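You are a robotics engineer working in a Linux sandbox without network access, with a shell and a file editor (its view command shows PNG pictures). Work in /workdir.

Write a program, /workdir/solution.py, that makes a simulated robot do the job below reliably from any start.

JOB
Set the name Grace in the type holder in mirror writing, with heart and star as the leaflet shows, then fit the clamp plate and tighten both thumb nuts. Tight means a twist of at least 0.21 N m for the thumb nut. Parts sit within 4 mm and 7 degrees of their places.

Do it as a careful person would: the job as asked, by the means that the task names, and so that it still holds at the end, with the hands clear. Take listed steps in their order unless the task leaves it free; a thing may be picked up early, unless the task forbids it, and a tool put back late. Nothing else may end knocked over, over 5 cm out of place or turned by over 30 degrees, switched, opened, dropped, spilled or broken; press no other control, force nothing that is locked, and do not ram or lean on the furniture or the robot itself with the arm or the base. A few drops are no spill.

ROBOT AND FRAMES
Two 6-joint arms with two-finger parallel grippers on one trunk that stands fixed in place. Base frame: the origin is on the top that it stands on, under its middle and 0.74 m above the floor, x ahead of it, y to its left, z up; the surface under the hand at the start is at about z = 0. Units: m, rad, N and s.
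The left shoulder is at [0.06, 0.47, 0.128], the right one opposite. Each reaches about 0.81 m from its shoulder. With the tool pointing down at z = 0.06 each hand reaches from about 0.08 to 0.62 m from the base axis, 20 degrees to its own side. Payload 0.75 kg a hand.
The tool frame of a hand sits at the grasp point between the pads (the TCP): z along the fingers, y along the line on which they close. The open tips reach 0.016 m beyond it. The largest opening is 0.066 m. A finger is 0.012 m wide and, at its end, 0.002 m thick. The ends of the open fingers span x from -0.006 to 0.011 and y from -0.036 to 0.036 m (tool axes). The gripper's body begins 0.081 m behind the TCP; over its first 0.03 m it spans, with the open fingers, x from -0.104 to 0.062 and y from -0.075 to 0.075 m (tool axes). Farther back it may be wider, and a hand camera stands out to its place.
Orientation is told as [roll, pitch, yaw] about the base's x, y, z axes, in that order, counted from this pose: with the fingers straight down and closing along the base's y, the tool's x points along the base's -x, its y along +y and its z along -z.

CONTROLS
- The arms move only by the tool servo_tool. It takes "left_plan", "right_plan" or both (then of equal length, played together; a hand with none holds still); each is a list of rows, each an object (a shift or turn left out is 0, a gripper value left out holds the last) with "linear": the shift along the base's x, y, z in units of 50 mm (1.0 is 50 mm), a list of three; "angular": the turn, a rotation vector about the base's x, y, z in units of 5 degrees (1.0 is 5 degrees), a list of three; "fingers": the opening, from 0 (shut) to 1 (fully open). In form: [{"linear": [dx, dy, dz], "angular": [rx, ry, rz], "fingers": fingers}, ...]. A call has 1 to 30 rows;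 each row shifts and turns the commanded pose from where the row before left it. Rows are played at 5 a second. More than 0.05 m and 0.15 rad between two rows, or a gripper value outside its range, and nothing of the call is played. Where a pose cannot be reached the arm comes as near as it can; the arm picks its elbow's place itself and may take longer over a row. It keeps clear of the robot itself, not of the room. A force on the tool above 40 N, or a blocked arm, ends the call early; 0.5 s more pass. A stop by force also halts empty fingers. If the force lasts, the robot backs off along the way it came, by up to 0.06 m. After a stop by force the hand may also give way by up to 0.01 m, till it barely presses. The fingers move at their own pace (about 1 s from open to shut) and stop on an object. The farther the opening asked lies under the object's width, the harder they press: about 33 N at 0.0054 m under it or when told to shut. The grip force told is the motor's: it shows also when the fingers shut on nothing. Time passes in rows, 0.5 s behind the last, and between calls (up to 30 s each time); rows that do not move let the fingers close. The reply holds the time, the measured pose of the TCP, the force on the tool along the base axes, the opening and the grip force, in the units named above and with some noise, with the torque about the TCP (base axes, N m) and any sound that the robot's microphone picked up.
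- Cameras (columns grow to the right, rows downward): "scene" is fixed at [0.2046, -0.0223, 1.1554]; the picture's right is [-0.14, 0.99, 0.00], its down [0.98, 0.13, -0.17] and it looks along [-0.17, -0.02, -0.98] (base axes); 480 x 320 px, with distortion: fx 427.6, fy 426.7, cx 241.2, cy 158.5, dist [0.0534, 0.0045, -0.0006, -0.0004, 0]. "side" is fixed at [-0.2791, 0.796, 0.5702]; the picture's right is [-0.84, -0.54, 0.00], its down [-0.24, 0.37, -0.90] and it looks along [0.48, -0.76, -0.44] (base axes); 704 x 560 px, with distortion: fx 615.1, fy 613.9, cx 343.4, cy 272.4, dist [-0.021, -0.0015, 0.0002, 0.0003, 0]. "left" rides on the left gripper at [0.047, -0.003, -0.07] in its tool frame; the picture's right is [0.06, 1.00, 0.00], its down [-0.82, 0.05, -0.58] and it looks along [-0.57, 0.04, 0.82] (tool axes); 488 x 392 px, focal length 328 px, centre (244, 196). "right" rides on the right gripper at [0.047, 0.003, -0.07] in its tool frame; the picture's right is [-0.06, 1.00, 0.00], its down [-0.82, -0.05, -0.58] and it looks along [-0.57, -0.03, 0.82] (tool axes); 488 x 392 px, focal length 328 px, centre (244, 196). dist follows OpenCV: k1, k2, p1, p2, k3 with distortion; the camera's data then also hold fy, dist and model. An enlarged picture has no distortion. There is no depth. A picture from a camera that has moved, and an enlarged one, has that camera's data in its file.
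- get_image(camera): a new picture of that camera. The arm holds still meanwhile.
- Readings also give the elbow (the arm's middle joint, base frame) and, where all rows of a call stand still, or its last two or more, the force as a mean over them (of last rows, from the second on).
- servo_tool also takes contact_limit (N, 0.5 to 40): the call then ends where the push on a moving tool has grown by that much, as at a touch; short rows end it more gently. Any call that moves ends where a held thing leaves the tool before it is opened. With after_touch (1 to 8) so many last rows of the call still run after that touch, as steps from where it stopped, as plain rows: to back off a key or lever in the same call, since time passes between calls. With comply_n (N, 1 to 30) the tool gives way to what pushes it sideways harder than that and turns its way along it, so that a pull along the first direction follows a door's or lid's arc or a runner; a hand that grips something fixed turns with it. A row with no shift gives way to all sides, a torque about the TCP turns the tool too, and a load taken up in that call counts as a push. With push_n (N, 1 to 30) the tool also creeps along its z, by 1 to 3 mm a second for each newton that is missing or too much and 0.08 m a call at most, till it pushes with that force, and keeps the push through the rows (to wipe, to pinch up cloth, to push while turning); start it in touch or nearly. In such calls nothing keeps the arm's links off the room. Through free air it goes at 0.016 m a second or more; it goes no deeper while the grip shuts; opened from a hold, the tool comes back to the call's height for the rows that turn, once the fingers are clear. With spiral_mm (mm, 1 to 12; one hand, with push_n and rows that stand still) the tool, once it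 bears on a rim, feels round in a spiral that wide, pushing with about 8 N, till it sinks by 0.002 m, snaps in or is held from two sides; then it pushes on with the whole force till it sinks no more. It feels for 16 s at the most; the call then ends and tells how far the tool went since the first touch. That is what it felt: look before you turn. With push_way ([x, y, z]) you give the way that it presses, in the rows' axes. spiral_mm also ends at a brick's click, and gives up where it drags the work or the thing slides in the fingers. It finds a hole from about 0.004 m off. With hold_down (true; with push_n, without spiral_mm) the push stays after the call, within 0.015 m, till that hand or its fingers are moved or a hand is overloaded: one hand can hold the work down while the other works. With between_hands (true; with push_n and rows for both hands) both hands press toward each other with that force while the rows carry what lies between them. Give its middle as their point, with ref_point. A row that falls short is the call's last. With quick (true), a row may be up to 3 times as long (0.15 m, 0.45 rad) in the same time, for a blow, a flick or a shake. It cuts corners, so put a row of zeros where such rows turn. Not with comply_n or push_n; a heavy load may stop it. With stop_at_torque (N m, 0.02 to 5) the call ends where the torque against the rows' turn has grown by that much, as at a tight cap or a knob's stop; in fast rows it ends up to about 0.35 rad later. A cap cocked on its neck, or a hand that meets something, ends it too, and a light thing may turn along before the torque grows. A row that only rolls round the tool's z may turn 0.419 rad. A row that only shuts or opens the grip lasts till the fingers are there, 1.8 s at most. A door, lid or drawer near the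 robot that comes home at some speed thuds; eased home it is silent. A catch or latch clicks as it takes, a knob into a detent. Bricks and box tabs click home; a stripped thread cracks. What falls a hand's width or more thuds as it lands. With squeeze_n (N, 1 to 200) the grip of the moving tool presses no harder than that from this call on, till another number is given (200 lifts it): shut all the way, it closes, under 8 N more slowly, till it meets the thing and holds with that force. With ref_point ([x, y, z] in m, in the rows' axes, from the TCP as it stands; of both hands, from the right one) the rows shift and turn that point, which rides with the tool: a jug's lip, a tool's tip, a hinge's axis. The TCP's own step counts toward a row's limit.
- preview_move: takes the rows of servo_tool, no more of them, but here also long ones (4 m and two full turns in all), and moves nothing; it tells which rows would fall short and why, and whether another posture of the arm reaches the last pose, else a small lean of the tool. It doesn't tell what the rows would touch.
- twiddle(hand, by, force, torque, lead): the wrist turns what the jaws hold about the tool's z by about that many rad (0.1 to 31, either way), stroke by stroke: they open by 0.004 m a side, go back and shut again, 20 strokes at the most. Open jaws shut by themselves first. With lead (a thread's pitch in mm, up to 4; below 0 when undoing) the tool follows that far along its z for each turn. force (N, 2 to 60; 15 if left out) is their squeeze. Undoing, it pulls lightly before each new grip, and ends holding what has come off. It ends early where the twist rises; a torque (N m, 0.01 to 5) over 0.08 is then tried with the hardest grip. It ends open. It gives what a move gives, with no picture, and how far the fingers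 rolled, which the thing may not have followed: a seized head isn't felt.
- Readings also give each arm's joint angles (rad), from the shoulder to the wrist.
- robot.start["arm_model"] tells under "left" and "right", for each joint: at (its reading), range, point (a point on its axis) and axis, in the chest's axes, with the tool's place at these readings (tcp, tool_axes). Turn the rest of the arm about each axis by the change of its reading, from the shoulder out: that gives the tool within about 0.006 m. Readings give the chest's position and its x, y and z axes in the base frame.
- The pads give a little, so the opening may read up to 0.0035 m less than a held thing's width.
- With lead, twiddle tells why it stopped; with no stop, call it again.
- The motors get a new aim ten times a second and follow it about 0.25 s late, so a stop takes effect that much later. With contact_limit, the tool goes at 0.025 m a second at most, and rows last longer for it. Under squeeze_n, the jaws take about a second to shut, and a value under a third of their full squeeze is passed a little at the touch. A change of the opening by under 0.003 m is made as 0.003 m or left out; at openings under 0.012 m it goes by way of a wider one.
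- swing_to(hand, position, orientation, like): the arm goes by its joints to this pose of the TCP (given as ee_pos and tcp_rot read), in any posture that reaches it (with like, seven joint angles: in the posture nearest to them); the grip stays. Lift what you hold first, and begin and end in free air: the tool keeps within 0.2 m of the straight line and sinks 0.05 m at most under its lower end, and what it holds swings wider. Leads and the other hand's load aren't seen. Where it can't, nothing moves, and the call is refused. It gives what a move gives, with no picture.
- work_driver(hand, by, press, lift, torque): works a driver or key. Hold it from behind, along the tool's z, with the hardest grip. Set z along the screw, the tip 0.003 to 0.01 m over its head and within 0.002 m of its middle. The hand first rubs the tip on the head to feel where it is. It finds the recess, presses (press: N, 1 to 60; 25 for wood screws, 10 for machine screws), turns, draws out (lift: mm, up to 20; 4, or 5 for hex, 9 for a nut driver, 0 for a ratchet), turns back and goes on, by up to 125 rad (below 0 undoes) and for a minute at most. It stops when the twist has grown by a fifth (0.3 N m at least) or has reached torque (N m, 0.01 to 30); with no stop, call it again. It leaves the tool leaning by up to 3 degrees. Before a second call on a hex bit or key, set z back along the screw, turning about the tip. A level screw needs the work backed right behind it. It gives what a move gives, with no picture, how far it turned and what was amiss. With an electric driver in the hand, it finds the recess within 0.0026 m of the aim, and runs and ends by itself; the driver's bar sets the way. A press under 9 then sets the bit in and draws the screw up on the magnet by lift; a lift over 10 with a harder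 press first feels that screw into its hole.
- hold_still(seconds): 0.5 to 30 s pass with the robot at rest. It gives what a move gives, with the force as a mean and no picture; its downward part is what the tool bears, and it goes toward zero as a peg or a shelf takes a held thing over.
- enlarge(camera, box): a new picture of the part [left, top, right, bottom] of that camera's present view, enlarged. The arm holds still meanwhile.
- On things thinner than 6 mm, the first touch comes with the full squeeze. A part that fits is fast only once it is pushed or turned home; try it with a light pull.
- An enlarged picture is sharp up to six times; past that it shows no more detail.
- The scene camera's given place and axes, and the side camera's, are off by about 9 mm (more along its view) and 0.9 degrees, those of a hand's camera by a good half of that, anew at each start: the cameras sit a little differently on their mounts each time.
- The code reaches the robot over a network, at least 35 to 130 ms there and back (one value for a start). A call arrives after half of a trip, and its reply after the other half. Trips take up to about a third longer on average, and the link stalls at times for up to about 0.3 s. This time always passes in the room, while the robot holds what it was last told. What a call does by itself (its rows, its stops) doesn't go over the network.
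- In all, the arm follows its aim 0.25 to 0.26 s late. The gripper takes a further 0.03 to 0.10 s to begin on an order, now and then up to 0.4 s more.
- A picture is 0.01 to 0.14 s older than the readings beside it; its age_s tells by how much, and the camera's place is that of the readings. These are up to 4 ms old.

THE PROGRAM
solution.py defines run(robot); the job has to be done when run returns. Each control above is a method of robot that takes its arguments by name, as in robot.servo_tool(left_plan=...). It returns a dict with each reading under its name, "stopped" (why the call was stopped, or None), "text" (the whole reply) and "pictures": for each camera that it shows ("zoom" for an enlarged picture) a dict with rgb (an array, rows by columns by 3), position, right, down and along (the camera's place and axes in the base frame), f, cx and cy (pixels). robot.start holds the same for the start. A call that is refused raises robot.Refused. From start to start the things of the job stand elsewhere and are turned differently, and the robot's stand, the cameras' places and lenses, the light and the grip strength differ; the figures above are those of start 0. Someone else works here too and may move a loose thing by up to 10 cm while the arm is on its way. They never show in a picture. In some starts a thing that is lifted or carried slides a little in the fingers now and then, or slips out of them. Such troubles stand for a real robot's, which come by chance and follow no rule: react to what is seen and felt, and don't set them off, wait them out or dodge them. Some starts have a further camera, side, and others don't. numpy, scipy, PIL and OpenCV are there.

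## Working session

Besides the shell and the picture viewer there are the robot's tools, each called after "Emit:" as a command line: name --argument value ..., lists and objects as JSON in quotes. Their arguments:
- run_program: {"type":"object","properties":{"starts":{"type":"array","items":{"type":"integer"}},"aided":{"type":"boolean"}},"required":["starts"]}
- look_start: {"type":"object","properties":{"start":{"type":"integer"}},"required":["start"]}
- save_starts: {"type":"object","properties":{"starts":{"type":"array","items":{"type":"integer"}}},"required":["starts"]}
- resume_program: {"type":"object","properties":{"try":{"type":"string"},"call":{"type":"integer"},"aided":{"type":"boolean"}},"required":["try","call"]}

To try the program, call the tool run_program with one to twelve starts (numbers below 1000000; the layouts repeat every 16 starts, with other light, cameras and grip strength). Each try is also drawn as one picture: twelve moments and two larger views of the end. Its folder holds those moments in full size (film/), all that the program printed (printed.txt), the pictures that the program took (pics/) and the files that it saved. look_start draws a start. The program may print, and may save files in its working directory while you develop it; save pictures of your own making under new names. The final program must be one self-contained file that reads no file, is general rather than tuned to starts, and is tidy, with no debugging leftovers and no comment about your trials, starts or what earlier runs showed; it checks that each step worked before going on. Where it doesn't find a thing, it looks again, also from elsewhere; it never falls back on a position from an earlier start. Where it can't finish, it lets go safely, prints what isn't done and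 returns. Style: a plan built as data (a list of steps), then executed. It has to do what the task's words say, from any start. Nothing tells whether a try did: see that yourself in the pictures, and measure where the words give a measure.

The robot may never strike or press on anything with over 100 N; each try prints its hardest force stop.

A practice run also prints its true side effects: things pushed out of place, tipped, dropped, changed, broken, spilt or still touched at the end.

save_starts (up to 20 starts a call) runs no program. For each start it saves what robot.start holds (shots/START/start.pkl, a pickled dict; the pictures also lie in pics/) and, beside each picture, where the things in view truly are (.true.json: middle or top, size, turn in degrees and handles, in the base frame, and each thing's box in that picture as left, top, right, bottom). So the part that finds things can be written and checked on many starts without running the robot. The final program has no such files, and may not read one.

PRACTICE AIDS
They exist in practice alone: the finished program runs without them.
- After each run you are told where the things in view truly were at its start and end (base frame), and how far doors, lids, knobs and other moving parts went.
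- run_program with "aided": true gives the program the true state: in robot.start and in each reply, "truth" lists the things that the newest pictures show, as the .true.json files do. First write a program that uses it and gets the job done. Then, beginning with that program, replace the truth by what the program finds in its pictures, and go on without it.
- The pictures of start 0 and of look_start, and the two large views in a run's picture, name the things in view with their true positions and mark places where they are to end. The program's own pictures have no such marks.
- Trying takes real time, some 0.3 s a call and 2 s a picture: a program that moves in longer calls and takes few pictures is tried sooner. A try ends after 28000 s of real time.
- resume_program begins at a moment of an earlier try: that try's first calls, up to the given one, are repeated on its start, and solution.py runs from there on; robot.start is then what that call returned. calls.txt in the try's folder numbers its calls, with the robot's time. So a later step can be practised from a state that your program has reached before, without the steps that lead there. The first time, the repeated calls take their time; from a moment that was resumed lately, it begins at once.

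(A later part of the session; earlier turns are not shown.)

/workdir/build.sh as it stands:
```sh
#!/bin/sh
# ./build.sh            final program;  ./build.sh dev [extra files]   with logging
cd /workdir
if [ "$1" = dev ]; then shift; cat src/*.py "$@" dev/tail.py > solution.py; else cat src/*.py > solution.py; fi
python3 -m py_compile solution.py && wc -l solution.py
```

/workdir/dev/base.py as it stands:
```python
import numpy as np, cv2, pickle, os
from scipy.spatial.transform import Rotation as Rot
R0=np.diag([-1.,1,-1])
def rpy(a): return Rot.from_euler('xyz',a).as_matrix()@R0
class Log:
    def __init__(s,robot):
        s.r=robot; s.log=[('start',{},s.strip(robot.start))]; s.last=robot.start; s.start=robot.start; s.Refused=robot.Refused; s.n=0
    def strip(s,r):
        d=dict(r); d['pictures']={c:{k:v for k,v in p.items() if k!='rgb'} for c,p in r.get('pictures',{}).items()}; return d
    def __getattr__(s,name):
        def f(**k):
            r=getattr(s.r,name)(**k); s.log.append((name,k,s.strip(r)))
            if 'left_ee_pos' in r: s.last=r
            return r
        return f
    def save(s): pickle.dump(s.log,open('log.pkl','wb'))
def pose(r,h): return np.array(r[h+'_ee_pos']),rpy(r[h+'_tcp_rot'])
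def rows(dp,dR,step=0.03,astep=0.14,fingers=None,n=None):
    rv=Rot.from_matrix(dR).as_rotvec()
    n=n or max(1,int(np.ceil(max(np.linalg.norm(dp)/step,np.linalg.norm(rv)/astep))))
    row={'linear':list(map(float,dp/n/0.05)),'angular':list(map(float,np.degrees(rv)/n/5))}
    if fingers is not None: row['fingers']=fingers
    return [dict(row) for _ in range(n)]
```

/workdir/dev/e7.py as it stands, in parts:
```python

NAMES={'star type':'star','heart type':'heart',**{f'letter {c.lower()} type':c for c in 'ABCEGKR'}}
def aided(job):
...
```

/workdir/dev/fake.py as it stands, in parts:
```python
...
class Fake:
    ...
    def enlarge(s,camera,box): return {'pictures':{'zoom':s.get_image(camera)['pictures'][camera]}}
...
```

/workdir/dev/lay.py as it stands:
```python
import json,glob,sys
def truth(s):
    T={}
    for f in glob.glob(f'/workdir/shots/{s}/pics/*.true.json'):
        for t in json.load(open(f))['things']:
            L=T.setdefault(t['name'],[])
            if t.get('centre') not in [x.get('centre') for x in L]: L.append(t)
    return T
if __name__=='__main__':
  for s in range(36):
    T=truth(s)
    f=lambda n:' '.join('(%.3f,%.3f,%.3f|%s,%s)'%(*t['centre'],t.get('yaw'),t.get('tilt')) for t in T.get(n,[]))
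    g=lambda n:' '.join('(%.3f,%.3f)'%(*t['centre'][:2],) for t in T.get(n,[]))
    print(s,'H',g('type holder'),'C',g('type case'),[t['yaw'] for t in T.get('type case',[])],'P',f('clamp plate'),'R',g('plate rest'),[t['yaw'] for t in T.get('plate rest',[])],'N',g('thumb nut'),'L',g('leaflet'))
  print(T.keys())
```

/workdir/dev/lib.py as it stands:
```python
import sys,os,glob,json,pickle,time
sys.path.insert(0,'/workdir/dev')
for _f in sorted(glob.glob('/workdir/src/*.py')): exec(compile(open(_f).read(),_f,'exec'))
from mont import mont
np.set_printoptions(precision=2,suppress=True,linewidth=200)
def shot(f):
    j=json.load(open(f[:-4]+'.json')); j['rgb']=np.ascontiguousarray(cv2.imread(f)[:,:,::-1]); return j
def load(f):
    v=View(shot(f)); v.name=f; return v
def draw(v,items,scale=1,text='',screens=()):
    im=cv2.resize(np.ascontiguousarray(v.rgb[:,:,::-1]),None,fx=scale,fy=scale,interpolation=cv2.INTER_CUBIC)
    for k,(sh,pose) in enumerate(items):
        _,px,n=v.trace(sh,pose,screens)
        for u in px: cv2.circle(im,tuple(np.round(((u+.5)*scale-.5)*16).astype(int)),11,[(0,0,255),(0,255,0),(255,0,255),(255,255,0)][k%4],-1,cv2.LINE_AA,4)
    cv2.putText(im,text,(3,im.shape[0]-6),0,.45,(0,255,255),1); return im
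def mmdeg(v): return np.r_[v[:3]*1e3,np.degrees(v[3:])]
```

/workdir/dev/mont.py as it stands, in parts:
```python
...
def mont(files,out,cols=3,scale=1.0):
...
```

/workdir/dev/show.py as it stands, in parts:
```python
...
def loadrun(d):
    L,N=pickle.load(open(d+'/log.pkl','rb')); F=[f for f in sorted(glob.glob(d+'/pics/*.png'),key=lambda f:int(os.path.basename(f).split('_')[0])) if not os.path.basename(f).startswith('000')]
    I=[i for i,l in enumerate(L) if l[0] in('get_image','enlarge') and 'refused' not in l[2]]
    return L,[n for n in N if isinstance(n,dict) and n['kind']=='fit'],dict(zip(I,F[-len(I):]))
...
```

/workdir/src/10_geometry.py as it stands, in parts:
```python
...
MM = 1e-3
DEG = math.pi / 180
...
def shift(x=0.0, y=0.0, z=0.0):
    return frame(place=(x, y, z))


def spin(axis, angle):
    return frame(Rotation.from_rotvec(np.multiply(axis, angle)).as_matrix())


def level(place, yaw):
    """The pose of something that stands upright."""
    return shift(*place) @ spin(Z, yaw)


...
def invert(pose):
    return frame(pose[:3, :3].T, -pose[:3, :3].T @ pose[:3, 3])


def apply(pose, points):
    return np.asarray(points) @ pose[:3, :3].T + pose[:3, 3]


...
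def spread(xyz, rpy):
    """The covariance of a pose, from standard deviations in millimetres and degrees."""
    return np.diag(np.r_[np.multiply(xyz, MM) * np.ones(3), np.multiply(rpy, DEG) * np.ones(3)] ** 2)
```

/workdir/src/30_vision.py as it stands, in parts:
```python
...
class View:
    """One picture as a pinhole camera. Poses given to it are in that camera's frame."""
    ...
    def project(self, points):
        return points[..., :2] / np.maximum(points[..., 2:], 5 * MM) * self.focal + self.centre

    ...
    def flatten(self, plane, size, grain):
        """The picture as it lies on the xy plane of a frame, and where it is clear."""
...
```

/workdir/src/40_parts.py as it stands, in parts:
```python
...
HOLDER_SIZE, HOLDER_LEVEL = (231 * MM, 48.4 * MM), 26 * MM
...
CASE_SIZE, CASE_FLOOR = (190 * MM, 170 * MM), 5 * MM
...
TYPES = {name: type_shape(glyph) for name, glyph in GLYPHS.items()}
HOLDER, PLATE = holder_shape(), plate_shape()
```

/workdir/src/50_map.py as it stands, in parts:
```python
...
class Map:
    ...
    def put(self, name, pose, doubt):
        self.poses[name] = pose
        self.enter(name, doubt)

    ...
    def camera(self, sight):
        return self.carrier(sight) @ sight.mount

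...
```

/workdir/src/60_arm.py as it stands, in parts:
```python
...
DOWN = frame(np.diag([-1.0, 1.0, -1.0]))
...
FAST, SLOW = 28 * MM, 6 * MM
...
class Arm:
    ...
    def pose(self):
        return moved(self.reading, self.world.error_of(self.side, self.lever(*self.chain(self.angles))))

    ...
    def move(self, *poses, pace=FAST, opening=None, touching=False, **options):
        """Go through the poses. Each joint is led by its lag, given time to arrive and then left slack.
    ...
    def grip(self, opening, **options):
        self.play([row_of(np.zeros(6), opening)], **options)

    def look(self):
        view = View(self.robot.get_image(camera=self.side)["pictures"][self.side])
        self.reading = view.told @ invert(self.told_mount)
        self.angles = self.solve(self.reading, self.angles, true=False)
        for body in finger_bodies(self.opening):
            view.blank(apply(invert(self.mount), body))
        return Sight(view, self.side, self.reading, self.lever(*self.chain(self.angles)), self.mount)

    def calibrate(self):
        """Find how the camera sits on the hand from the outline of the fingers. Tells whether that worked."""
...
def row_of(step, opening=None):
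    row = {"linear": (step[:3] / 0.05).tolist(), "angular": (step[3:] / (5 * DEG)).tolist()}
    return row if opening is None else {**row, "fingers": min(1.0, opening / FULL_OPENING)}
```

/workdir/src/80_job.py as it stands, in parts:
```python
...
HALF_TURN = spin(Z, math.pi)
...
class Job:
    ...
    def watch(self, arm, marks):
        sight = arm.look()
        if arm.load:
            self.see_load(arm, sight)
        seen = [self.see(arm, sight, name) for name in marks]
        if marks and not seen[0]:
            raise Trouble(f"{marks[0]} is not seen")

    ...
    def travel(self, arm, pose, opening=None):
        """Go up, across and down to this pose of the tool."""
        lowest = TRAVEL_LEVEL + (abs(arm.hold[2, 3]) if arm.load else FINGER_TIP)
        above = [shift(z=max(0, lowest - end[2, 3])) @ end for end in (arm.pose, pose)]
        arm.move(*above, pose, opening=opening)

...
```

View /workdir/tmp/a.png

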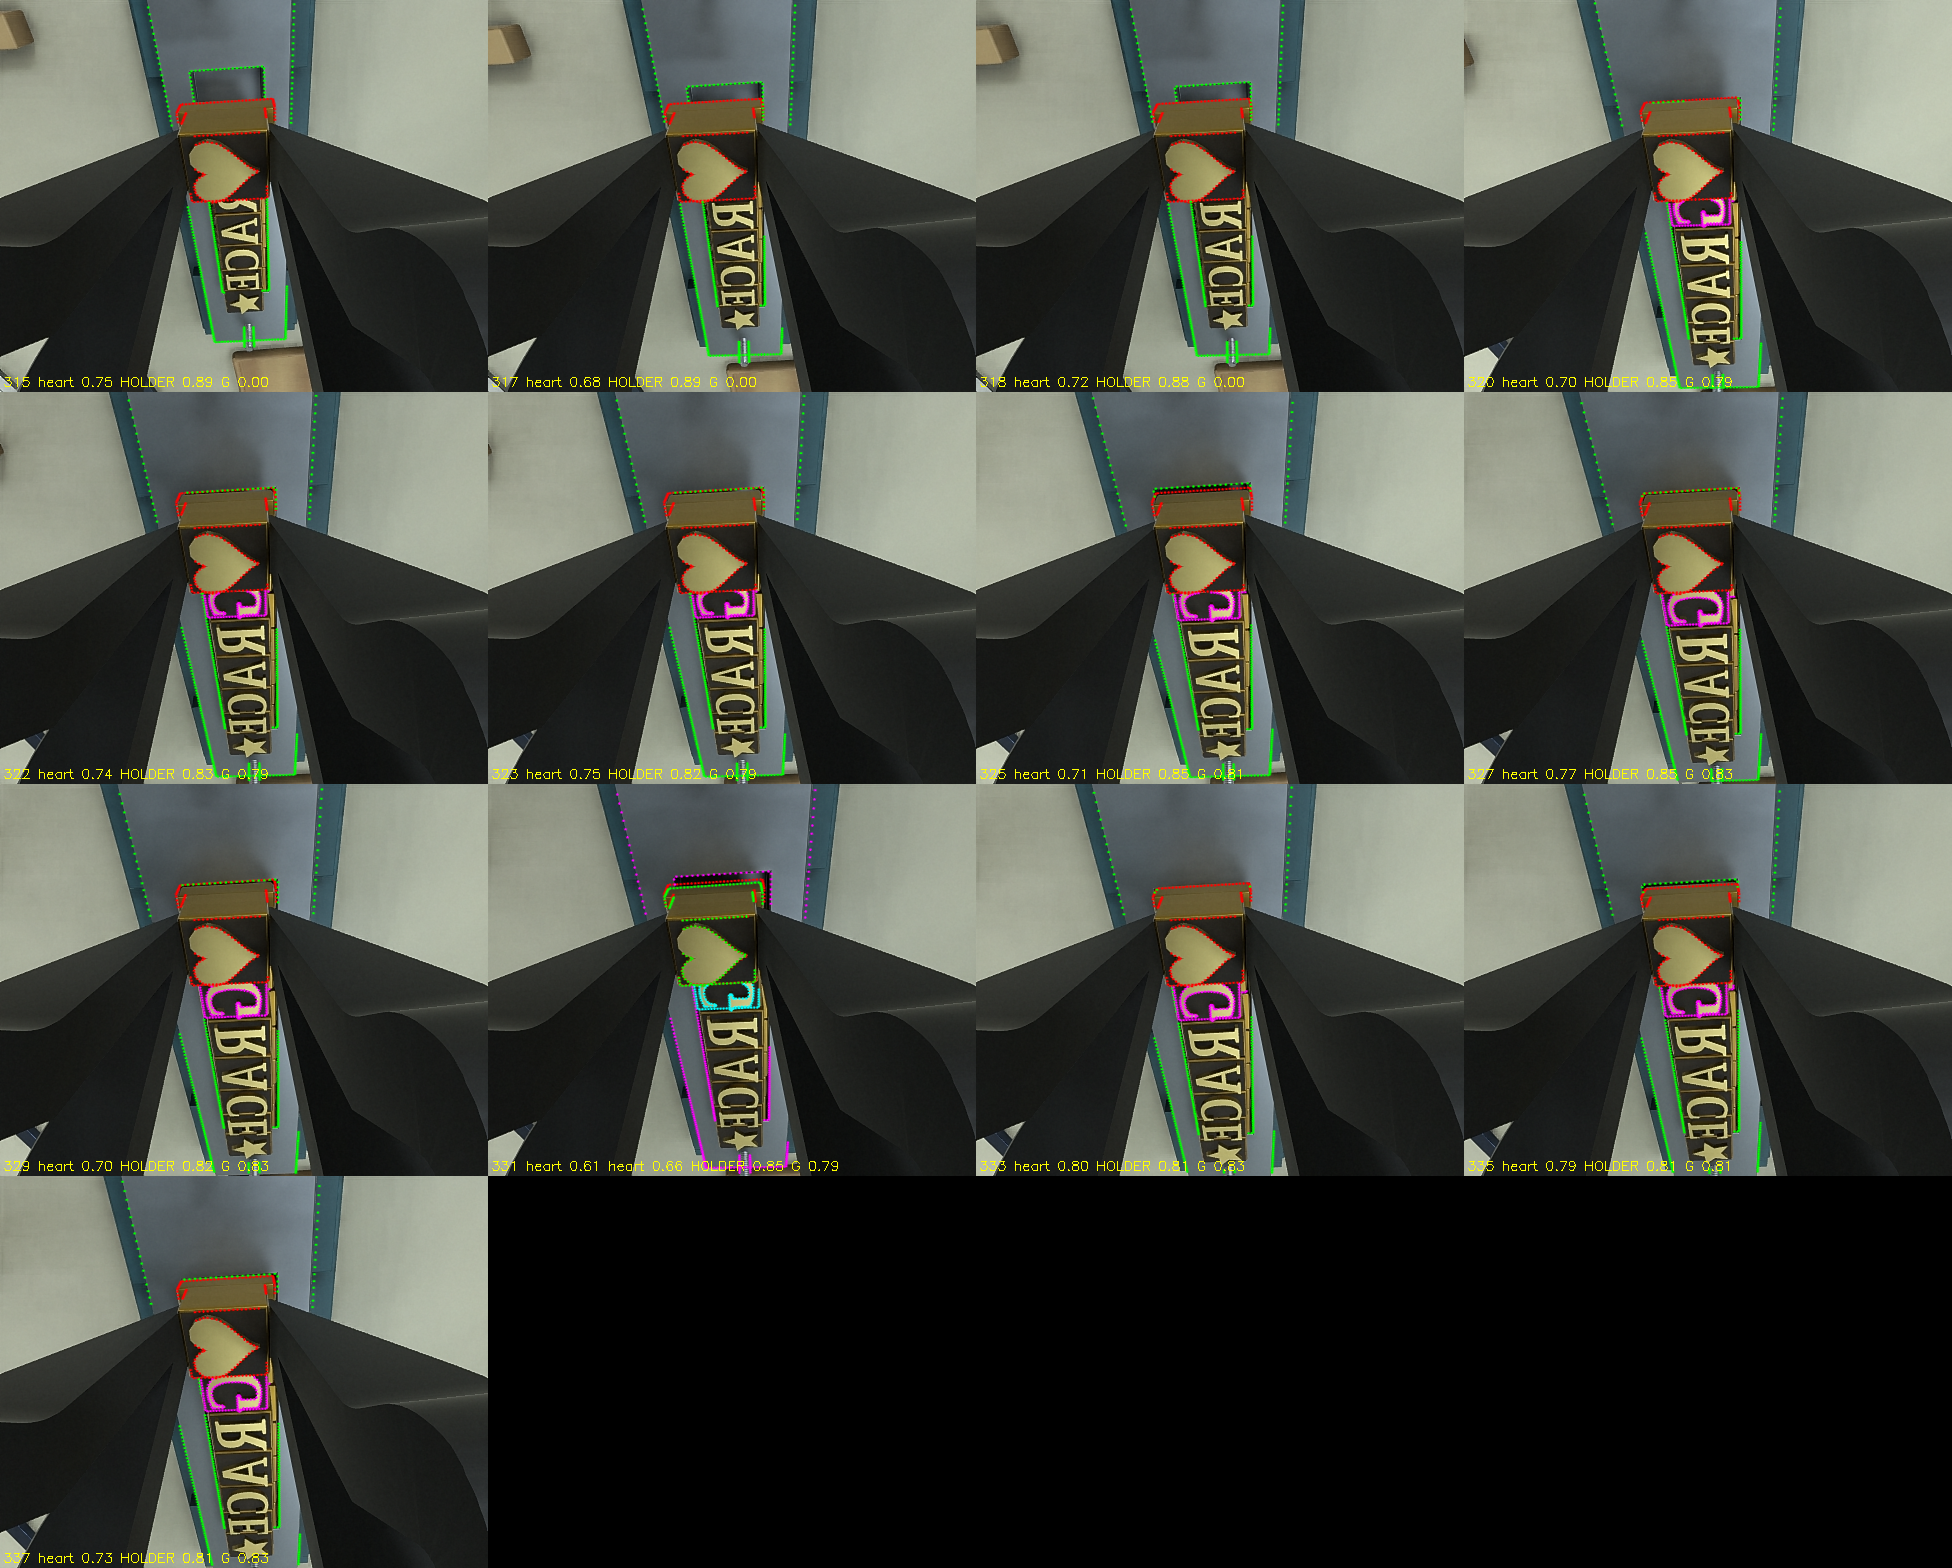

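```bash
cd /workdir && python3 dev/lay.py | sed -n '1,16p;37p'; python3 dev/mont.py 4 0.9 $(for i in 0 1 2 3 4 5 6 7 8 9 10 11 12 13 14 15; do ls shots/$i/pics/*scene.png; done); cat dev/mont.py; cat runs/005_start14/calls.txt | head -30
```

```text
0 H  C (0.117,0.207) [-64.0] P (-0.099,-0.104,0.003|4.0,0) R (0.210,-0.270) [-90.0] N (0.219,0.017) (-0.035,-0.212) L (0.361,-0.172)
1 H (0.300,-0.263) C (0.293,0.090) [-94.0] P (0.430,-0.334,0.016|63.0,0) R (0.432,-0.247) [-97.0] N (0.209,-0.381) (0.137,-0.309) L (0.632,-0.190)
2 H (0.300,-0.163) C (0.199,0.176) [-66.0] P (0.436,-0.331,0.011|-69.0,25) R (0.409,-0.288) [-78.0] N (0.225,-0.171) (0.390,-0.143) L (0.628,-0.167)
3 H (0.250,-0.213) C (0.250,0.135) [-118.0] P (0.339,-0.271,0.017|-101.0,0) R (0.339,-0.271) [-101.0] N (0.131,-0.365) (0.423,-0.184) L (0.569,-0.225)
4 H (0.250,-0.213) C (0.181,0.154) [-83.0] P (0.327,-0.387,0.011|-89.0,25) R (0.360,-0.320) [-90.0] N (0.176,-0.331) (0.374,-0.129) L (0.579,-0.151)
5 H (0.150,-0.213) C (0.220,0.126) [-103.0] P (0.291,-0.335,0.016|-76.0,0) R (0.302,-0.249) [-87.0] N (0.038,-0.320) (0.231,-0.166) L (0.474,-0.148)
6 H (0.250,-0.213) C (0.281,0.114) [-111.0] P (0.354,-0.367,0.016|103.0,17) R (0.333,-0.337) [-97.0] N (0.086,-0.197) (0.424,-0.107) L (0.566,-0.262)
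7 H (0.300,-0.263) C (0.275,0.121) [-104.0] P (0.379,-0.292,0.011|87.0,25) R (0.410,-0.370) [-90.0] N (0.203,-0.265) (0.123,-0.281) L (0.592,-0.203)
8 H (0.200,-0.263) C (0.303,0.075) [-86.0] P (0.295,-0.481,0.016|-99.0,0) R (0.291,-0.386) [-86.0] N (0.285,-0.187) (0.085,-0.224) L (0.515,-0.171)
9 H (0.300,-0.263) C (0.218,0.115) [-54.0] P (0.405,-0.259,0.011|-97.0,25) R (0.383,-0.300) [-92.0] N (0.188,-0.453) (0.203,-0.348) L (0.619,-0.259)
10 H (0.300,-0.263) C (0.227,0.113) [-61.0] P (0.410,-0.135,0.003|-85.0,0) R (0.410,-0.370) [-90.0] N (0.148,-0.370) (0.485,-0.223) L (0.641,-0.137)
11 H (0.300,-0.263) C (0.304,0.061) [-74.0] P (0.431,-0.305,0.011|-96.0,25) R (0.410,-0.431) [-79.0] N (0.157,-0.206) (0.385,-0.109) L (0.641,-0.137)
12 H (0.200,-0.263) C (0.225,0.123) [-112.0] P (0.349,-0.218,0.012|80.0,5) R (0.310,-0.370) [-90.0] N (0.103,-0.179) (0.263,-0.166) L (0.544,-0.234)
13 H (0.300,-0.263) C (0.250,0.071) [-59.0] P (0.433,-0.333,0.016|76.0,0) R (0.454,-0.314) [-91.0] N (0.207,-0.167) (0.204,-0.456) L (0.614,-0.282)
14 H (0.300,-0.263) C (0.228,0.063) [-88.0] P (0.427,-0.072,0.003|95.0,0) R (0.410,-0.370) [-90.0] N (0.122,-0.114) (0.132,-0.359) L (0.627,-0.191)
15 H (0.250,-0.213) C (0.191,0.122) [-54.0] P (0.371,-0.339,0.016|-77.0,6) R (0.380,-0.262) [-97.0] N (0.308,-0.179) (0.168,-0.321) L (0.567,-0.140)
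dict_keys(['star type', 'letter e type', 'letter c type', 'letter a type', 'letter r type', 'letter g type', 'heart type', 'clamp plate', 'thumb nut', 'letter b type', 'type holder', 'type case', 'letter k type', 'plate rest', 'leaflet'])
import sys,cv2,numpy as np
def mont(files,out,cols=3,scale=1.0):
    im=[cv2.imread(f) if isinstance(f,str) else f for f in files]
    h=max(i.shape[0] for i in im); w=max(i.shape[1] for i in im)
    res=[]
    for f,i in zip(files,im):
        c=np.zeros((h,w,3),np.uint8); c[:i.shape[0],:i.shape[1]]=i
        c=cv2.resize(c,None,fx=scale,fy=scale,interpolation=cv2.INTER_CUBIC if scale>1 else cv2.INTER_AREA)
        if isinstance(f,str): cv2.putText(c,f.split('/')[-1][:-4],(3,14),0,0.45,(0,0,255),1)
        res.append(c)
    while len(res)%cols: res.append(np.zeros_like(res[0]))
    cv2.imwrite(out,np.vstack([np.hstack(res[i:i+cols]) for i in range(0,len(res),cols)]))
if __name__=='__main__':
    mont(sys.argv[3:],'/workdir/tmp/a.png',int(sys.argv[1]),float(sys.argv[2]))
1 0.8 s servo_tool
2 3.8 s servo_tool
3 5.4 s servo_tool
4 6.4 s hold_still
5 6.5 s get_image
6 6.5 s enlarge
7 7.5 s servo_tool
8 10.6 s servo_tool
9 11.6 s servo_tool
10 12.6 s hold_still
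11 12.7 s get_image
12 12.7 s enlarge
13 13.7 s servo_tool
14 15.9 s servo_tool
15 16.6 s servo_tool
16 17.7 s hold_still
17 17.7 s get_image
18 17.8 s enlarge
19 18.7 s servo_tool
20 21.1 s servo_tool
21 21.8 s servo_tool
22 22.9 s hold_still
23 22.9 s get_image
24 23.0 s enlarge
25 23.7 s servo_tool
26 24.9 s servo_tool
27 25.8 s servo_tool
28 26.9 s hold_still
29 26.9 s get_image
30 27.0 s enlarge
```

View /workdir/tmp/a.png

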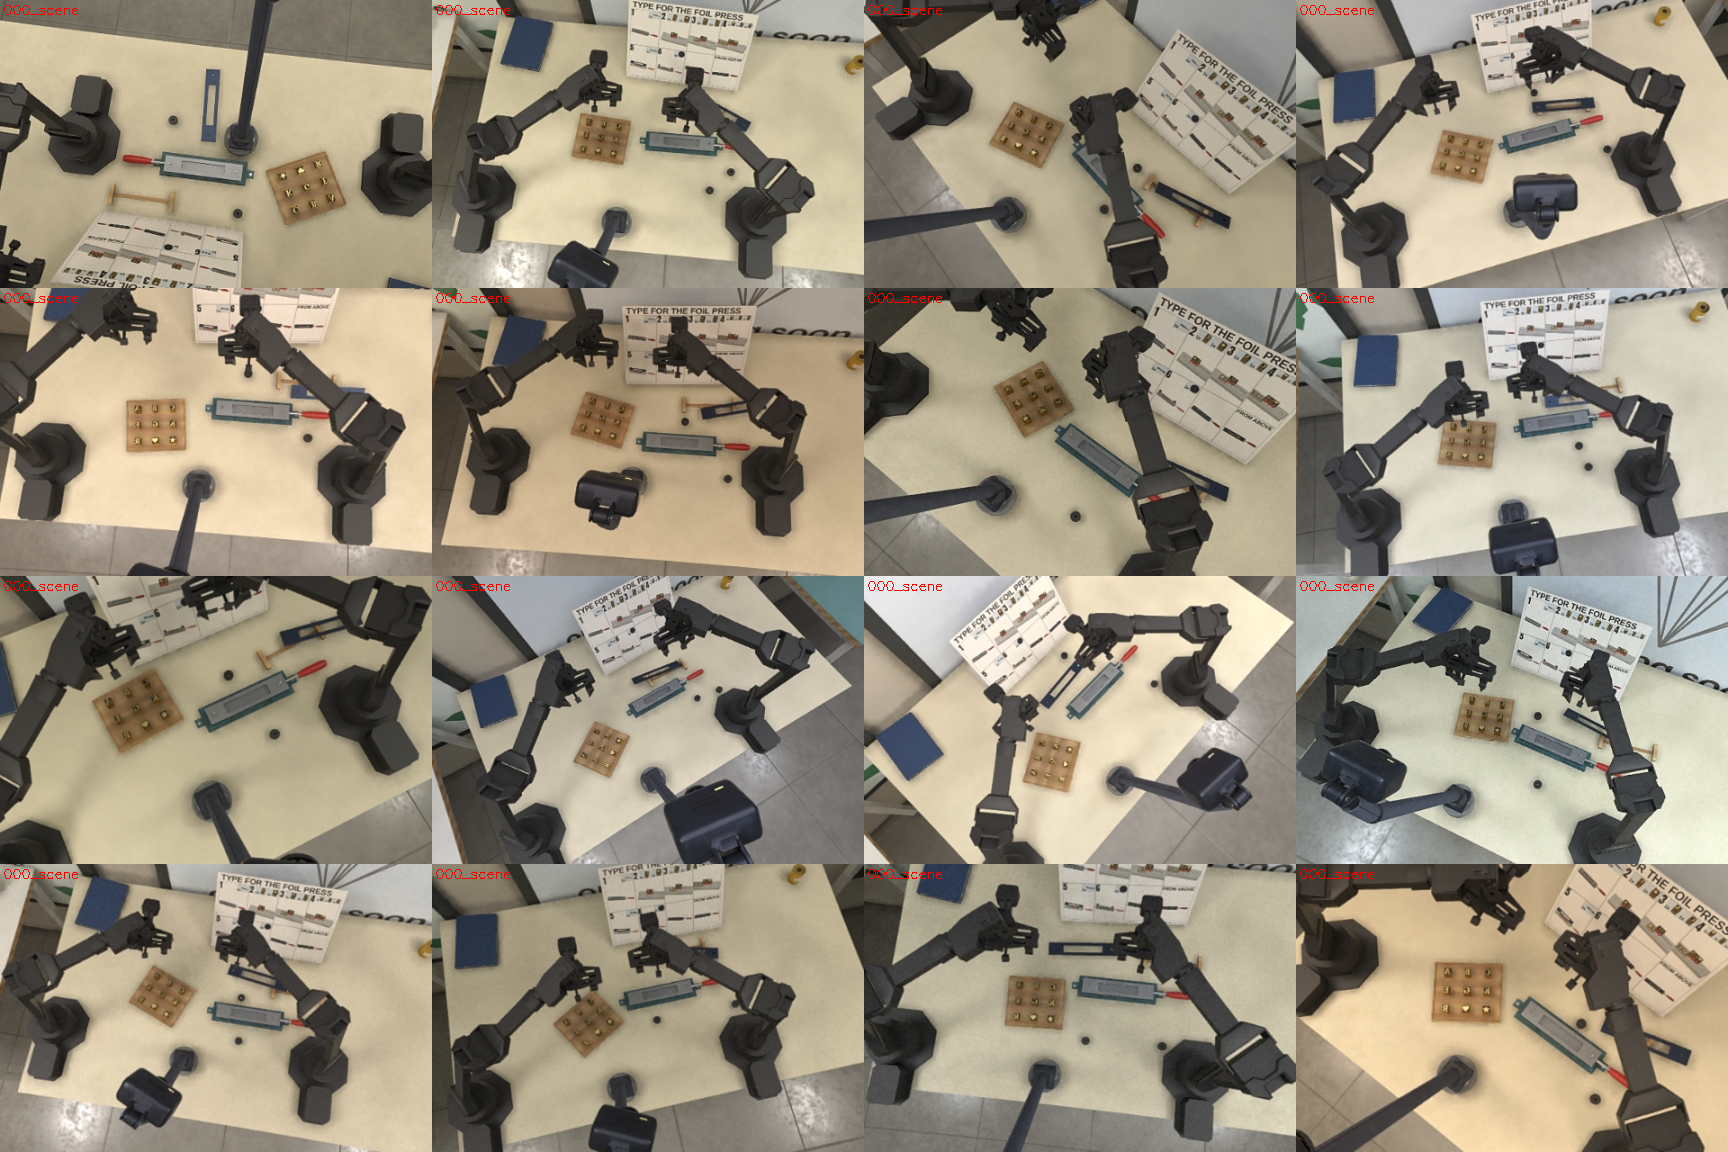

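```bash
cd /workdir && cat > dev/aid.py <<'E'

NAMES={'star type':'star','heart type':'heart',**{f'letter {c.lower()} type':c for c in 'ABCEGKR'}}
def aided(job):
    w=job.world; T=job.robot.start['truth']; job.obst=[]; job.nuts=[]
    for t in T:
        n=t['name']; c=np.array(t['centre']); yaw=(t.get('yaw') or 0)*DEG
        if n in NAMES: w.shapes[NAMES[n]]=TYPES[NAMES[n]]; w.put(NAMES[n],level((*c[:2],CASE_FLOOR),yaw),spread((6,6,.3),(.1,.1,3)))
        if n=='type holder': w.shapes['holder']=HOLDER; w.put('holder',level((c[0],c[1]+.0625,HOLDER_LEVEL),yaw),spread((6,6,.3),(.1,.1,1)))
        if n=='clamp plate': w.shapes['plate']=PLATE; w.put('plate',level(c-Z*.0025,yaw),spread((6,6,2),(3,3,3)))
        if n=='thumb nut': job.nuts.append(c)
        if n not in NAMES:
            sz=t['size']; job.obst+=[apply(level(c,yaw),(a*sz[0],b*sz[1],0))[:2] for a in np.linspace(-.5,.5,15) for b in np.linspace(-.5,.5,15)]
    job.obst=np.array(job.obst)
E
cat > dev/e8.py <<'E'
def run(robot):
    job=Job(robot); aided(job); arm=job.right; print(arm.calibrate())
    job.travel(arm, job.world.poses['holder']@shift(z=.07)@HALF_TURN@DOWN); job.watch(arm,['holder'])
    c=max(job.nuts,key=lambda c:c[1])*(1,1,0)
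    g=level(c,90*DEG)
    for dx,z,tilt in ((0,.06,0),(0,.04,0),(-.06,.035,0),(-.03,.03,35),(0,.03,0),(0,.022,0)):
        p=g@shift(-dx,0,z)@spin(Y,-tilt*DEG)@DOWN
        job.travel(arm,p) if tilt or dx or z>.025 else arm.move(p,pace=SLOW)
        s=arm.look(); u=s.view.project(apply(invert(job.world.camera(s)),c+Z*.008)); print(u)
        LOG.notes.append(dict(kind='cam',call=len(LOG.log)-1,cam=job.world.camera(s),c=c))
        b=[u[0]-80,u[1]-64,u[0]+80,u[1]+64]; b=np.clip(b,0,[487,391,487,391]).astype(int).tolist()
        try: robot.enlarge(camera='right',box=b)
        except Exception as e: print(e)
    arm.grip(0); print(arm.opening); arm.look(); arm.move(shift(z=.05)@arm.pose); arm.look()
    v=View(robot.start['pictures']['side']) if 'side' in robot.start['pictures'] else None
    if v:
        u=v.project(apply(invert(v.told),arm.pose[:3,3])); robot.enlarge(camera='side',box=[int(u[0]-58),int(u[1]-46),int(u[0]+58),int(u[1]+46)])
    print(robot.preview_move(right_plan=[row_of(np.zeros(6))]))
E
./build.sh dev dev/aid.py dev/e8.py; ls shots/14/pics; python3 dev/fake.py 14 2>&1 | tail -5
```

```text
884 solution.py
000_left.json
000_left.png
000_left.true.json
000_right.json
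000_right.png
000_right.true.json
000_scene.json
000_scene.png
000_scene.true.json
000_side.json
000_side.png
000_side.true.json
    w=job.world; T=job.robot.start['truth']; job.obst=[]; job.nuts=[]
                   ~~~~~~~~~~~~~~~^^^^^^^^^
KeyError: 'truth'

calls 1 time 0.0 cpu 0.5
```

Emit:
run_program --starts '[14]' --aided true

```text
start 14: the program ran to its end; ended at 24 s after 27 calls; force stops 0; side effects: ty nut0 is still touched; picture: runs/014_start14/film.png
truly, at the start (base frame, m): star type middle [0.179, 0.005, 0.017], turned -88.0 degrees; letter e type middle [0.226, 0.118, 0.017], turned -91.0 degrees; letter c type middle [0.283, 0.01, 0.017], turned -88.0 degrees; letter a type middle [0.278, 0.12, 0.017], turned -91.0 degrees; letter r type middle [0.174, 0.115, 0.017], turned -91.0 degrees; letter g type middle [0.228, 0.063, 0.017], turned -85.0 degrees; heart type middle [0.176, 0.06, 0.017], turned -85.0 degrees; clamp plate middle [0.427, -0.072, 0.003], turned 95.0 degrees; thumb nut middle [0.122, -0.114, 0.008], turned -29.0 degrees; thumb nut middle [0.132, -0.359, 0.008], turned 171.0 degrees; type holder middle [0.3, -0.263, 0.024], turned -90.0 degrees; letter b type middle [0.28, 0.065, 0.017], turned -85.0 degrees; type case middle [0.228, 0.063, 0.004], turned -88.0 degrees; letter k type middle [0.231, 0.008, 0.017], turned -88.0 degrees; plate rest middle [0.41, -0.37, 0.007], turned -90.0 degrees; leaflet middle [0.627, -0.191, 0.133], turned -86.0 degrees
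truly, at the end (base frame, m): star type middle [0.179, 0.005, 0.017], turned -88.0 degrees; letter e type middle [0.226, 0.118, 0.017], turned -91.0 degrees; letter c type middle [0.283, 0.01, 0.017], turned -88.0 degrees; letter a type middle [0.278, 0.12, 0.017], turned -91.0 degrees; letter r type middle [0.174, 0.115, 0.017], turned -91.0 degrees; letter g type middle [0.228, 0.063, 0.017], turned -85.0 degrees; heart type middle [0.176, 0.06, 0.017], turned -85.0 degrees; clamp plate middle [0.427, -0.072, 0.003], turned 95.0 degrees; thumb nut middle [0.123, -0.114, 0.057], turned -29.0 degrees; thumb nut middle [0.132, -0.359, 0.008], turned 171.0 degrees; letter k type middle [0.231, 0.008, 0.017], turned -88.0 degrees; type case middle [0.228, 0.063, 0.004], turned -88.0 degrees; letter b type middle [0.28, 0.065, 0.017], turned -85.0 degrees; type holder middle [0.3, -0.263, 0.024], turned -90.0 degrees; plate rest middle [0.41, -0.37, 0.007], turned -90.0 degrees; leaflet middle [0.627, -0.191, 0.133], turned -86.0 degrees
left, top, right, bottom]
[205.97   6.18]
[229.87 140.96]
[230.3  153.41]
0.0269
{'stopped': None, 'text': 'every row is in reach', 'every row is in reach': '', 'truth': [{'name': 'star type', 'centre': [0.179, 0.005, 0.017], 'size': [0.02, 0.026, 0.023], 'yaw': -88.0, 'tilt': 0, 'foot_top_z': [0.005, 0.028]}, {'name': 'letter e type', 'centre': [0.226, 0.118, 0.017], 'size': [0.015, 0.026, 0.023], 'yaw': -91.0, 'tilt': 0, 'foot_top_z': [0.005, 0.028]}, {'name': 'letter c type', 'centre': [0.283, 0.01, 0.017], 'size': [0.017, 0.026, 0.023], 'yaw': -88.0, 'tilt': 0, 'foot_top_z': [0.005, 0.028]}, {'name': 'letter a type', 'centre': [0.278, 0.12, 0.017], 'size': [0.019, 0.026, 0.023], 'yaw': -91.0, 'tilt': 0, 'foot_top_z': [0.005, 0.028]},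 {'name': 'letter r type', 'centre': [0.174, 0.115, 0.017], 'size': [0.017, 0.026, 0.023], 'yaw': -91.0, 'tilt': 0, 'foot_top_z': [0.005, 0.028]}, {'name': 'letter g type', 'centre': [0.228, 0.063, 0.017], 'size': [0.018, 0.026, 0.023], 'yaw': -85.0, 'tilt': 0, 'foot_top_z': [0.005, 0.028]}, {'name': 'heart type', 'centre': [0.176, 0.06, 0.017], 'size': [0.02, 0.026, 0.023], 'yaw': -85.0, 'tilt': 0, 'foot_top_z': [0.005, 0.028]}, {'name': 'clamp plate', 'centre': [0.427, -0.072, 0.003], 'size': [0.231, 0.044, 0.005], 'yaw': 95.0, 'tilt': 0, 'foot_top_z': [0.0, 0.005]}, {'name': 'thumb nut', 'centre': [0.123, -0.114, 0.057], 'size': [0.028, 0.028, 0.016], 'yaw': -29.0, 'tilt': 0, 'foot_top_z': [0.049, 0.065]}, {'name': 'thumb nut', 'centre': [0.132, -0.359, 0.008], 'size': [0.028, 0.028, 0.016], 'yaw': 171.0, 'tilt': 0, 'foot_top_z': [0.0, 0.016]}, {'name': 'letter k type', 'centre': [0.231, 0.008, 0.017], 'size': [0.019, 0.026, 0.023], 'yaw': -88.0, 'tilt': 0, 'foot_top_z': [0.005, 0.028]}, {'name': 'type case', 'centre': [0.228, 0.063, 0.004], 'size': [0.19, 0.17, 0.008], 'yaw': -88.0, 'tilt': 0, 'foot_top_z': [0.0, 0.008]}, {'name': 'letter b type', 'centre': [0.28, 0.065, 0.017], 'size': [0.016, 0.026, 0.023], 'yaw': -85.0, 'tilt': 0, 'foot_top_z': [0.005, 0.028]}, {'name': 'type holder', 'centre': [0.3, -0.263, 0.024], 'size': [0.356, 0.048, 0.036], 'yaw': -90.0, 'tilt': 0, 'foot_top_z': [0.006, 0.042]}, {'name': 'plate rest', 'centre': [0.41, -0.37, 0.007], 'size': [0.192, 0.06, 0.014], 'yaw': -90.0, 'tilt': 0, 'foot_top_z': [0.0, 0.014]}, {'name': 'leaflet', 'centre': [0.627, -0.191, 0.133], 'size': [0.42, 0.193, 0.265], 'yaw': -86.0, 'tilt': 0, 'foot_top_z': [0.0, 0.265]}], 'pictures': {}}
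calls 28 time 24.3 cpu 1.2
```

```bash
cd /workdir && ls runs/014_start14/pics/*.png; head -12 runs/014_start14/printed.txt | cut -c1-200; python3 dev/mont.py 4 0.85 $(ls runs/014_start14/pics/*.png | tail -14)
```

```text
runs/014_start14/pics/000_left.png
runs/014_start14/pics/000_right.png
runs/014_start14/pics/000_scene.png
runs/014_start14/pics/000_side.png
runs/014_start14/pics/001_right.png
runs/014_start14/pics/003_right.png
runs/014_start14/pics/006_right.png
runs/014_start14/pics/007_zoom.png
runs/014_start14/pics/009_right.png
runs/014_start14/pics/010_zoom.png
runs/014_start14/pics/012_right.png
runs/014_start14/pics/015_right.png
runs/014_start14/pics/016_zoom.png
runs/014_start14/pics/018_right.png
runs/014_start14/pics/019_zoom.png
runs/014_start14/pics/021_right.png
runs/014_start14/pics/022_zoom.png
runs/014_start14/pics/025_right.png
runs/014_start14/pics/027_right.png
runs/014_start14/pics/028_zoom.png
True
[235.17 109.66]
[237.19 133.62]
[ 210.88 -130.92]
the box must be [left, top, right, bottom]
[205.97   6.18]
[229.87 140.96]
[230.3  153.41]
0.0269
{'stopped': None, 'text': 'every row is in reach', 'every row is in reach': '', 'truth': [{'name': 'star type', 'centre': [0.179, 0.005, 0.017], 'size': [0.02, 0.026, 0.023], 'yaw': -88.0, 'tilt': 0, 
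calls 28 time 24.3 cpu 1.2
```

View /workdir/tmp/a.png

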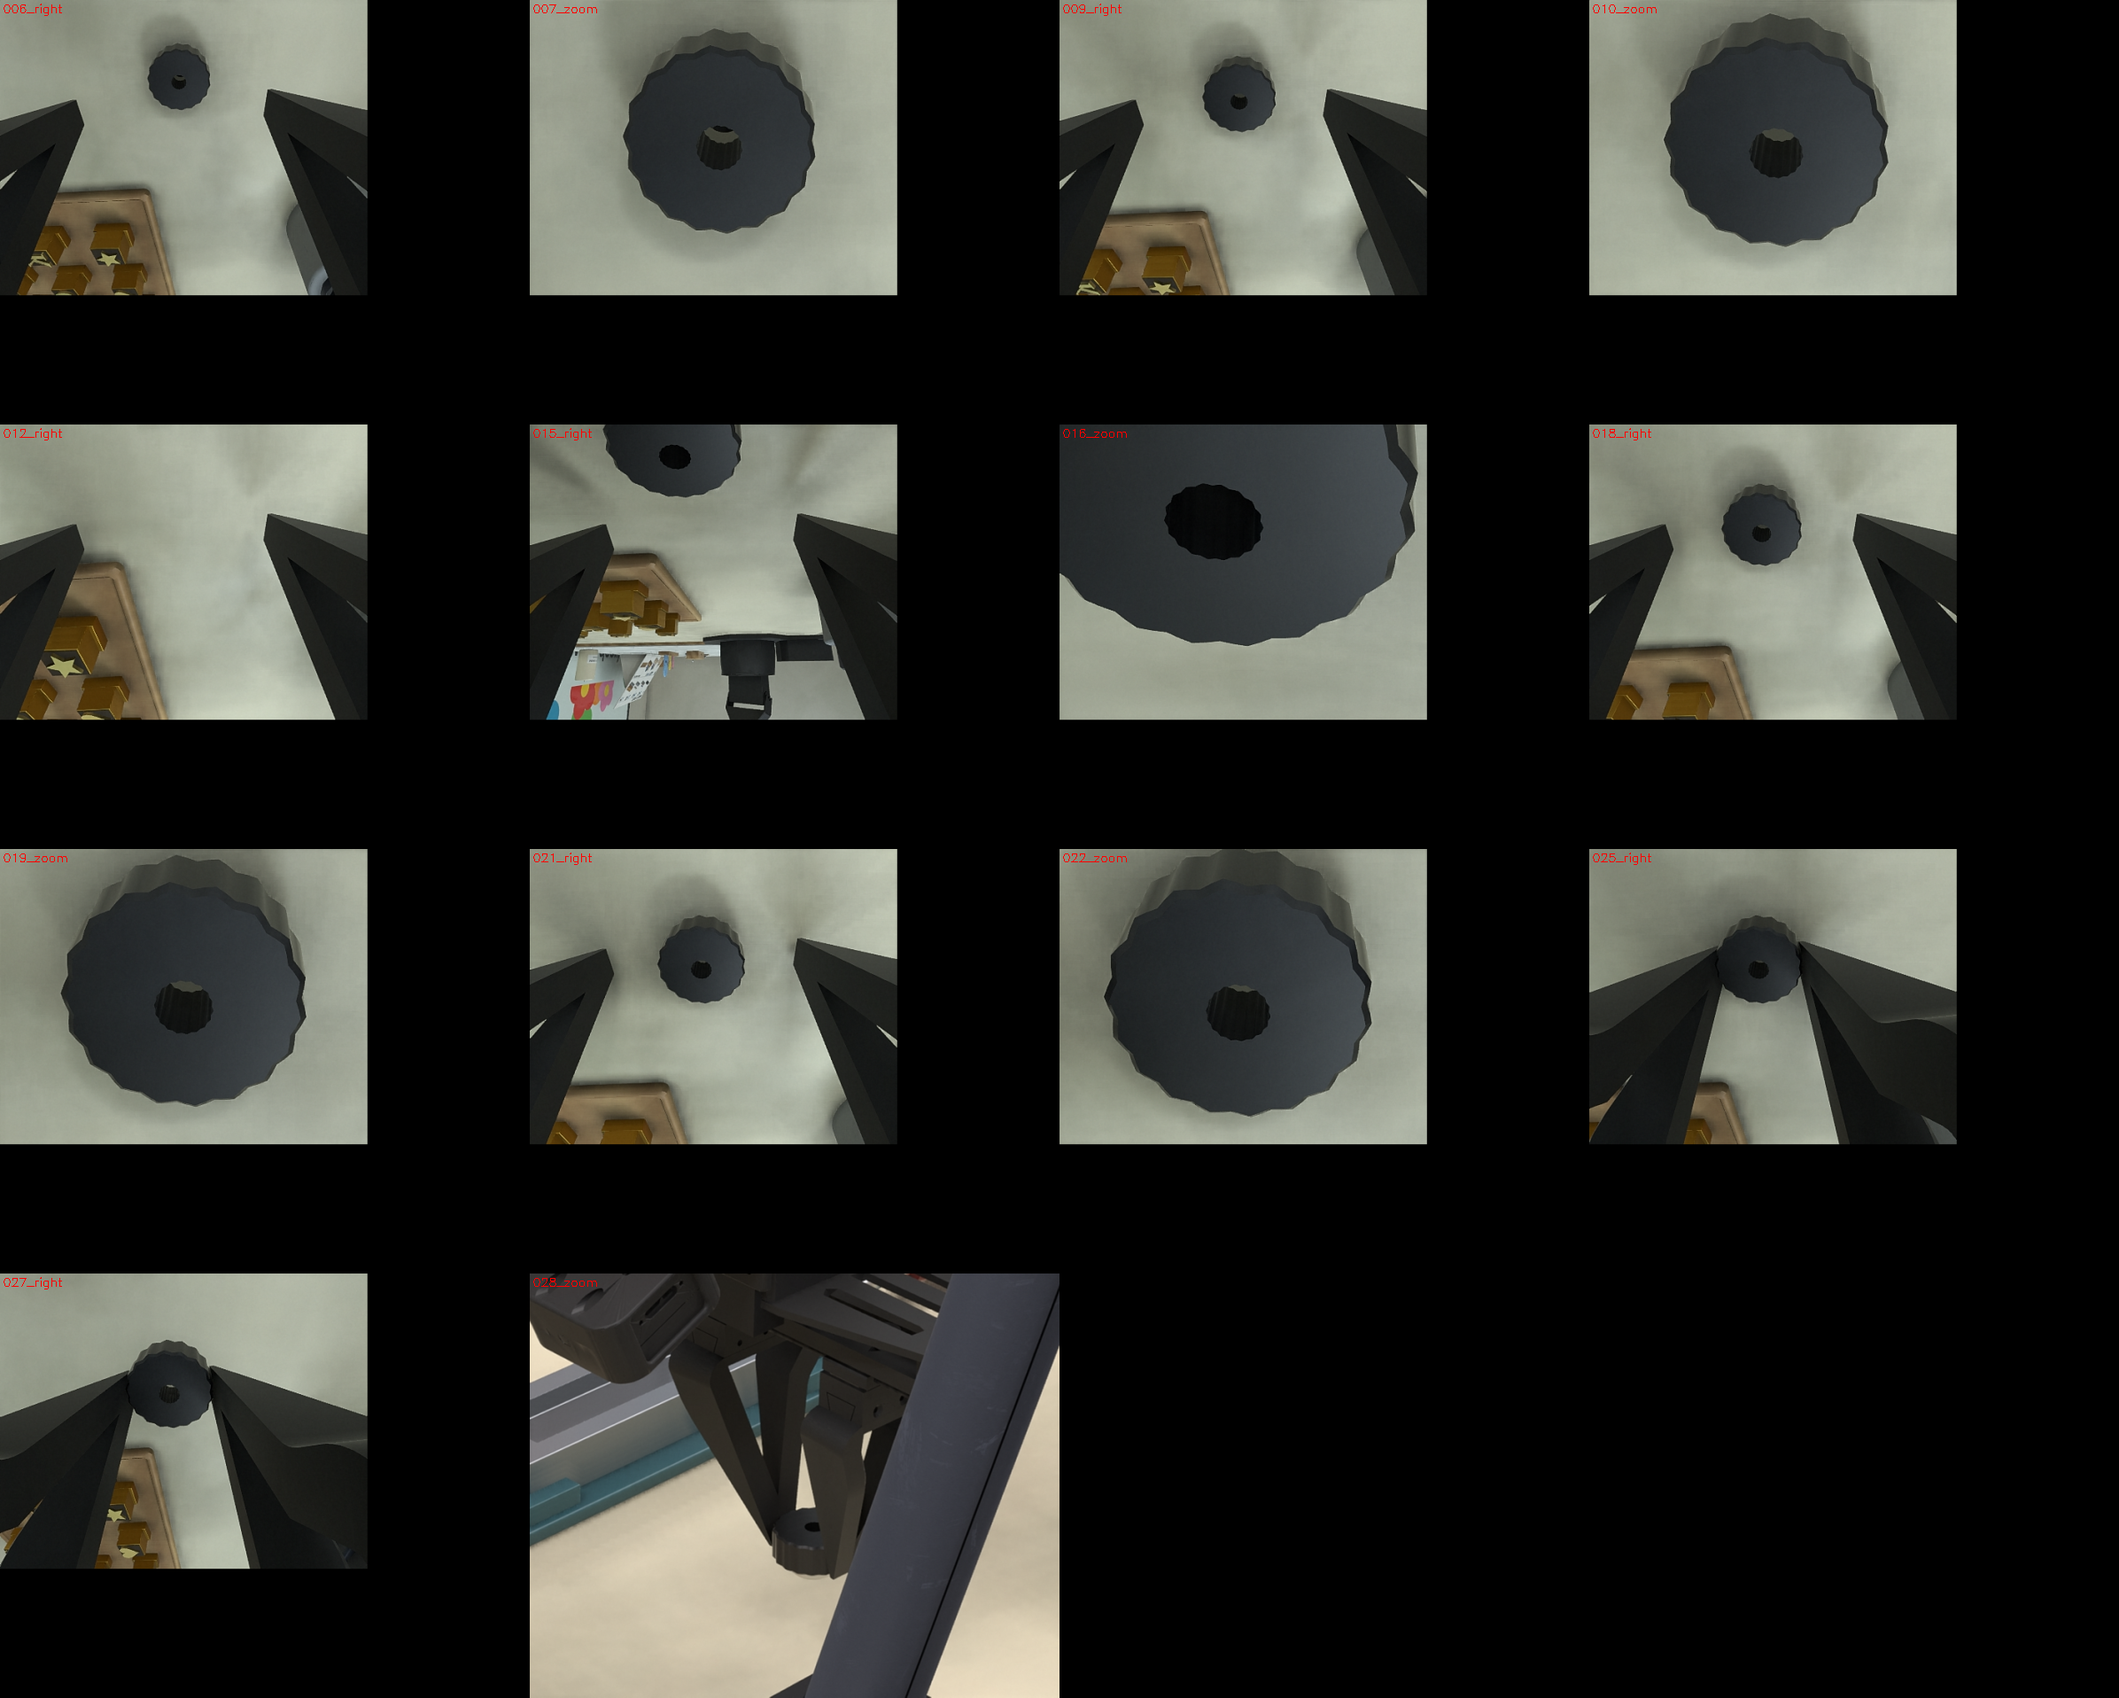

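```bash
cd /workdir && cat > dev/n1.py <<'E'
from lib import *
from show import loadrun
from scipy.optimize import least_squares
d='runs/014_start14'; L,N=pickle.load(open(d+'/log.pkl','rb')); cams={n['call']:n for n in N if n['kind']=='cam'}
_,_,P=loadrun(d)
ims=[]
for i,n in cams.items():
    if L[i+1][0]!='enlarge' or i+1 not in P: continue
    v0=load(P[i]); v=load(P[i+1]); cam=n['cam']@invert(v0.told)@v.told
    for z in (16,):
        im,ok=v.flatten(invert(cam)@shift(*n['c'][:2],z*MM),(400,400),0.1*MM)
        g=np.clip(im*2,0,255).astype(np.uint8)[:,:,::-1].copy()
        for r in (32,130,140): pass
        ims.append(g)
        m=(im.mean(2)<22).astype(np.uint8); m=cv2.morphologyEx(m,cv2.MORPH_OPEN,np.ones((3,3))); k,lab,st,ce=cv2.connectedComponentsWithStats(m); j=1+st[1:,4].argmax(); print(i,'hole',st[j],ce[j])
        m=(im.mean(2)<110).astype(np.uint8); k,lab,st,ce=cv2.connectedComponentsWithStats(m); j=1+st[1:,4].argmax(); print('  wheel',st[j], 'eye',(cam[:3,3]-n['c'])*1e3)
mont(ims,'tmp/a.png',3,1.3)
E
python3 dev/n1.py
```

```text
5 hole [180 157  29  43 754] [193.14 177.84]
  wheel [   49     0   278   306 68291] eye [ -6.84 -42.13 122.93]
8 hole [   0  377  400   23 5383] [249.34 391.51]
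  wheel [   53     0   279   306 67446] eye [ -5.77 -43.16 103.41]
14 hole [    0     0   400   400 80034] [185.35 127.66]
  wheel [     0      0    400    400 126455] eye [ -7.06 -41.27  57.84]
17 hole [    0   356   400    44 12943] [223.04 382.65]
  wheel [   58     0   280   309 69380] eye [ -6.76 -41.55  94.68]
20 hole [    0   343   400    57 18702] [214.3  375.74]
  wheel [    0     0   362   312 74844] eye [ -6.31 -41.14  86.06]
```

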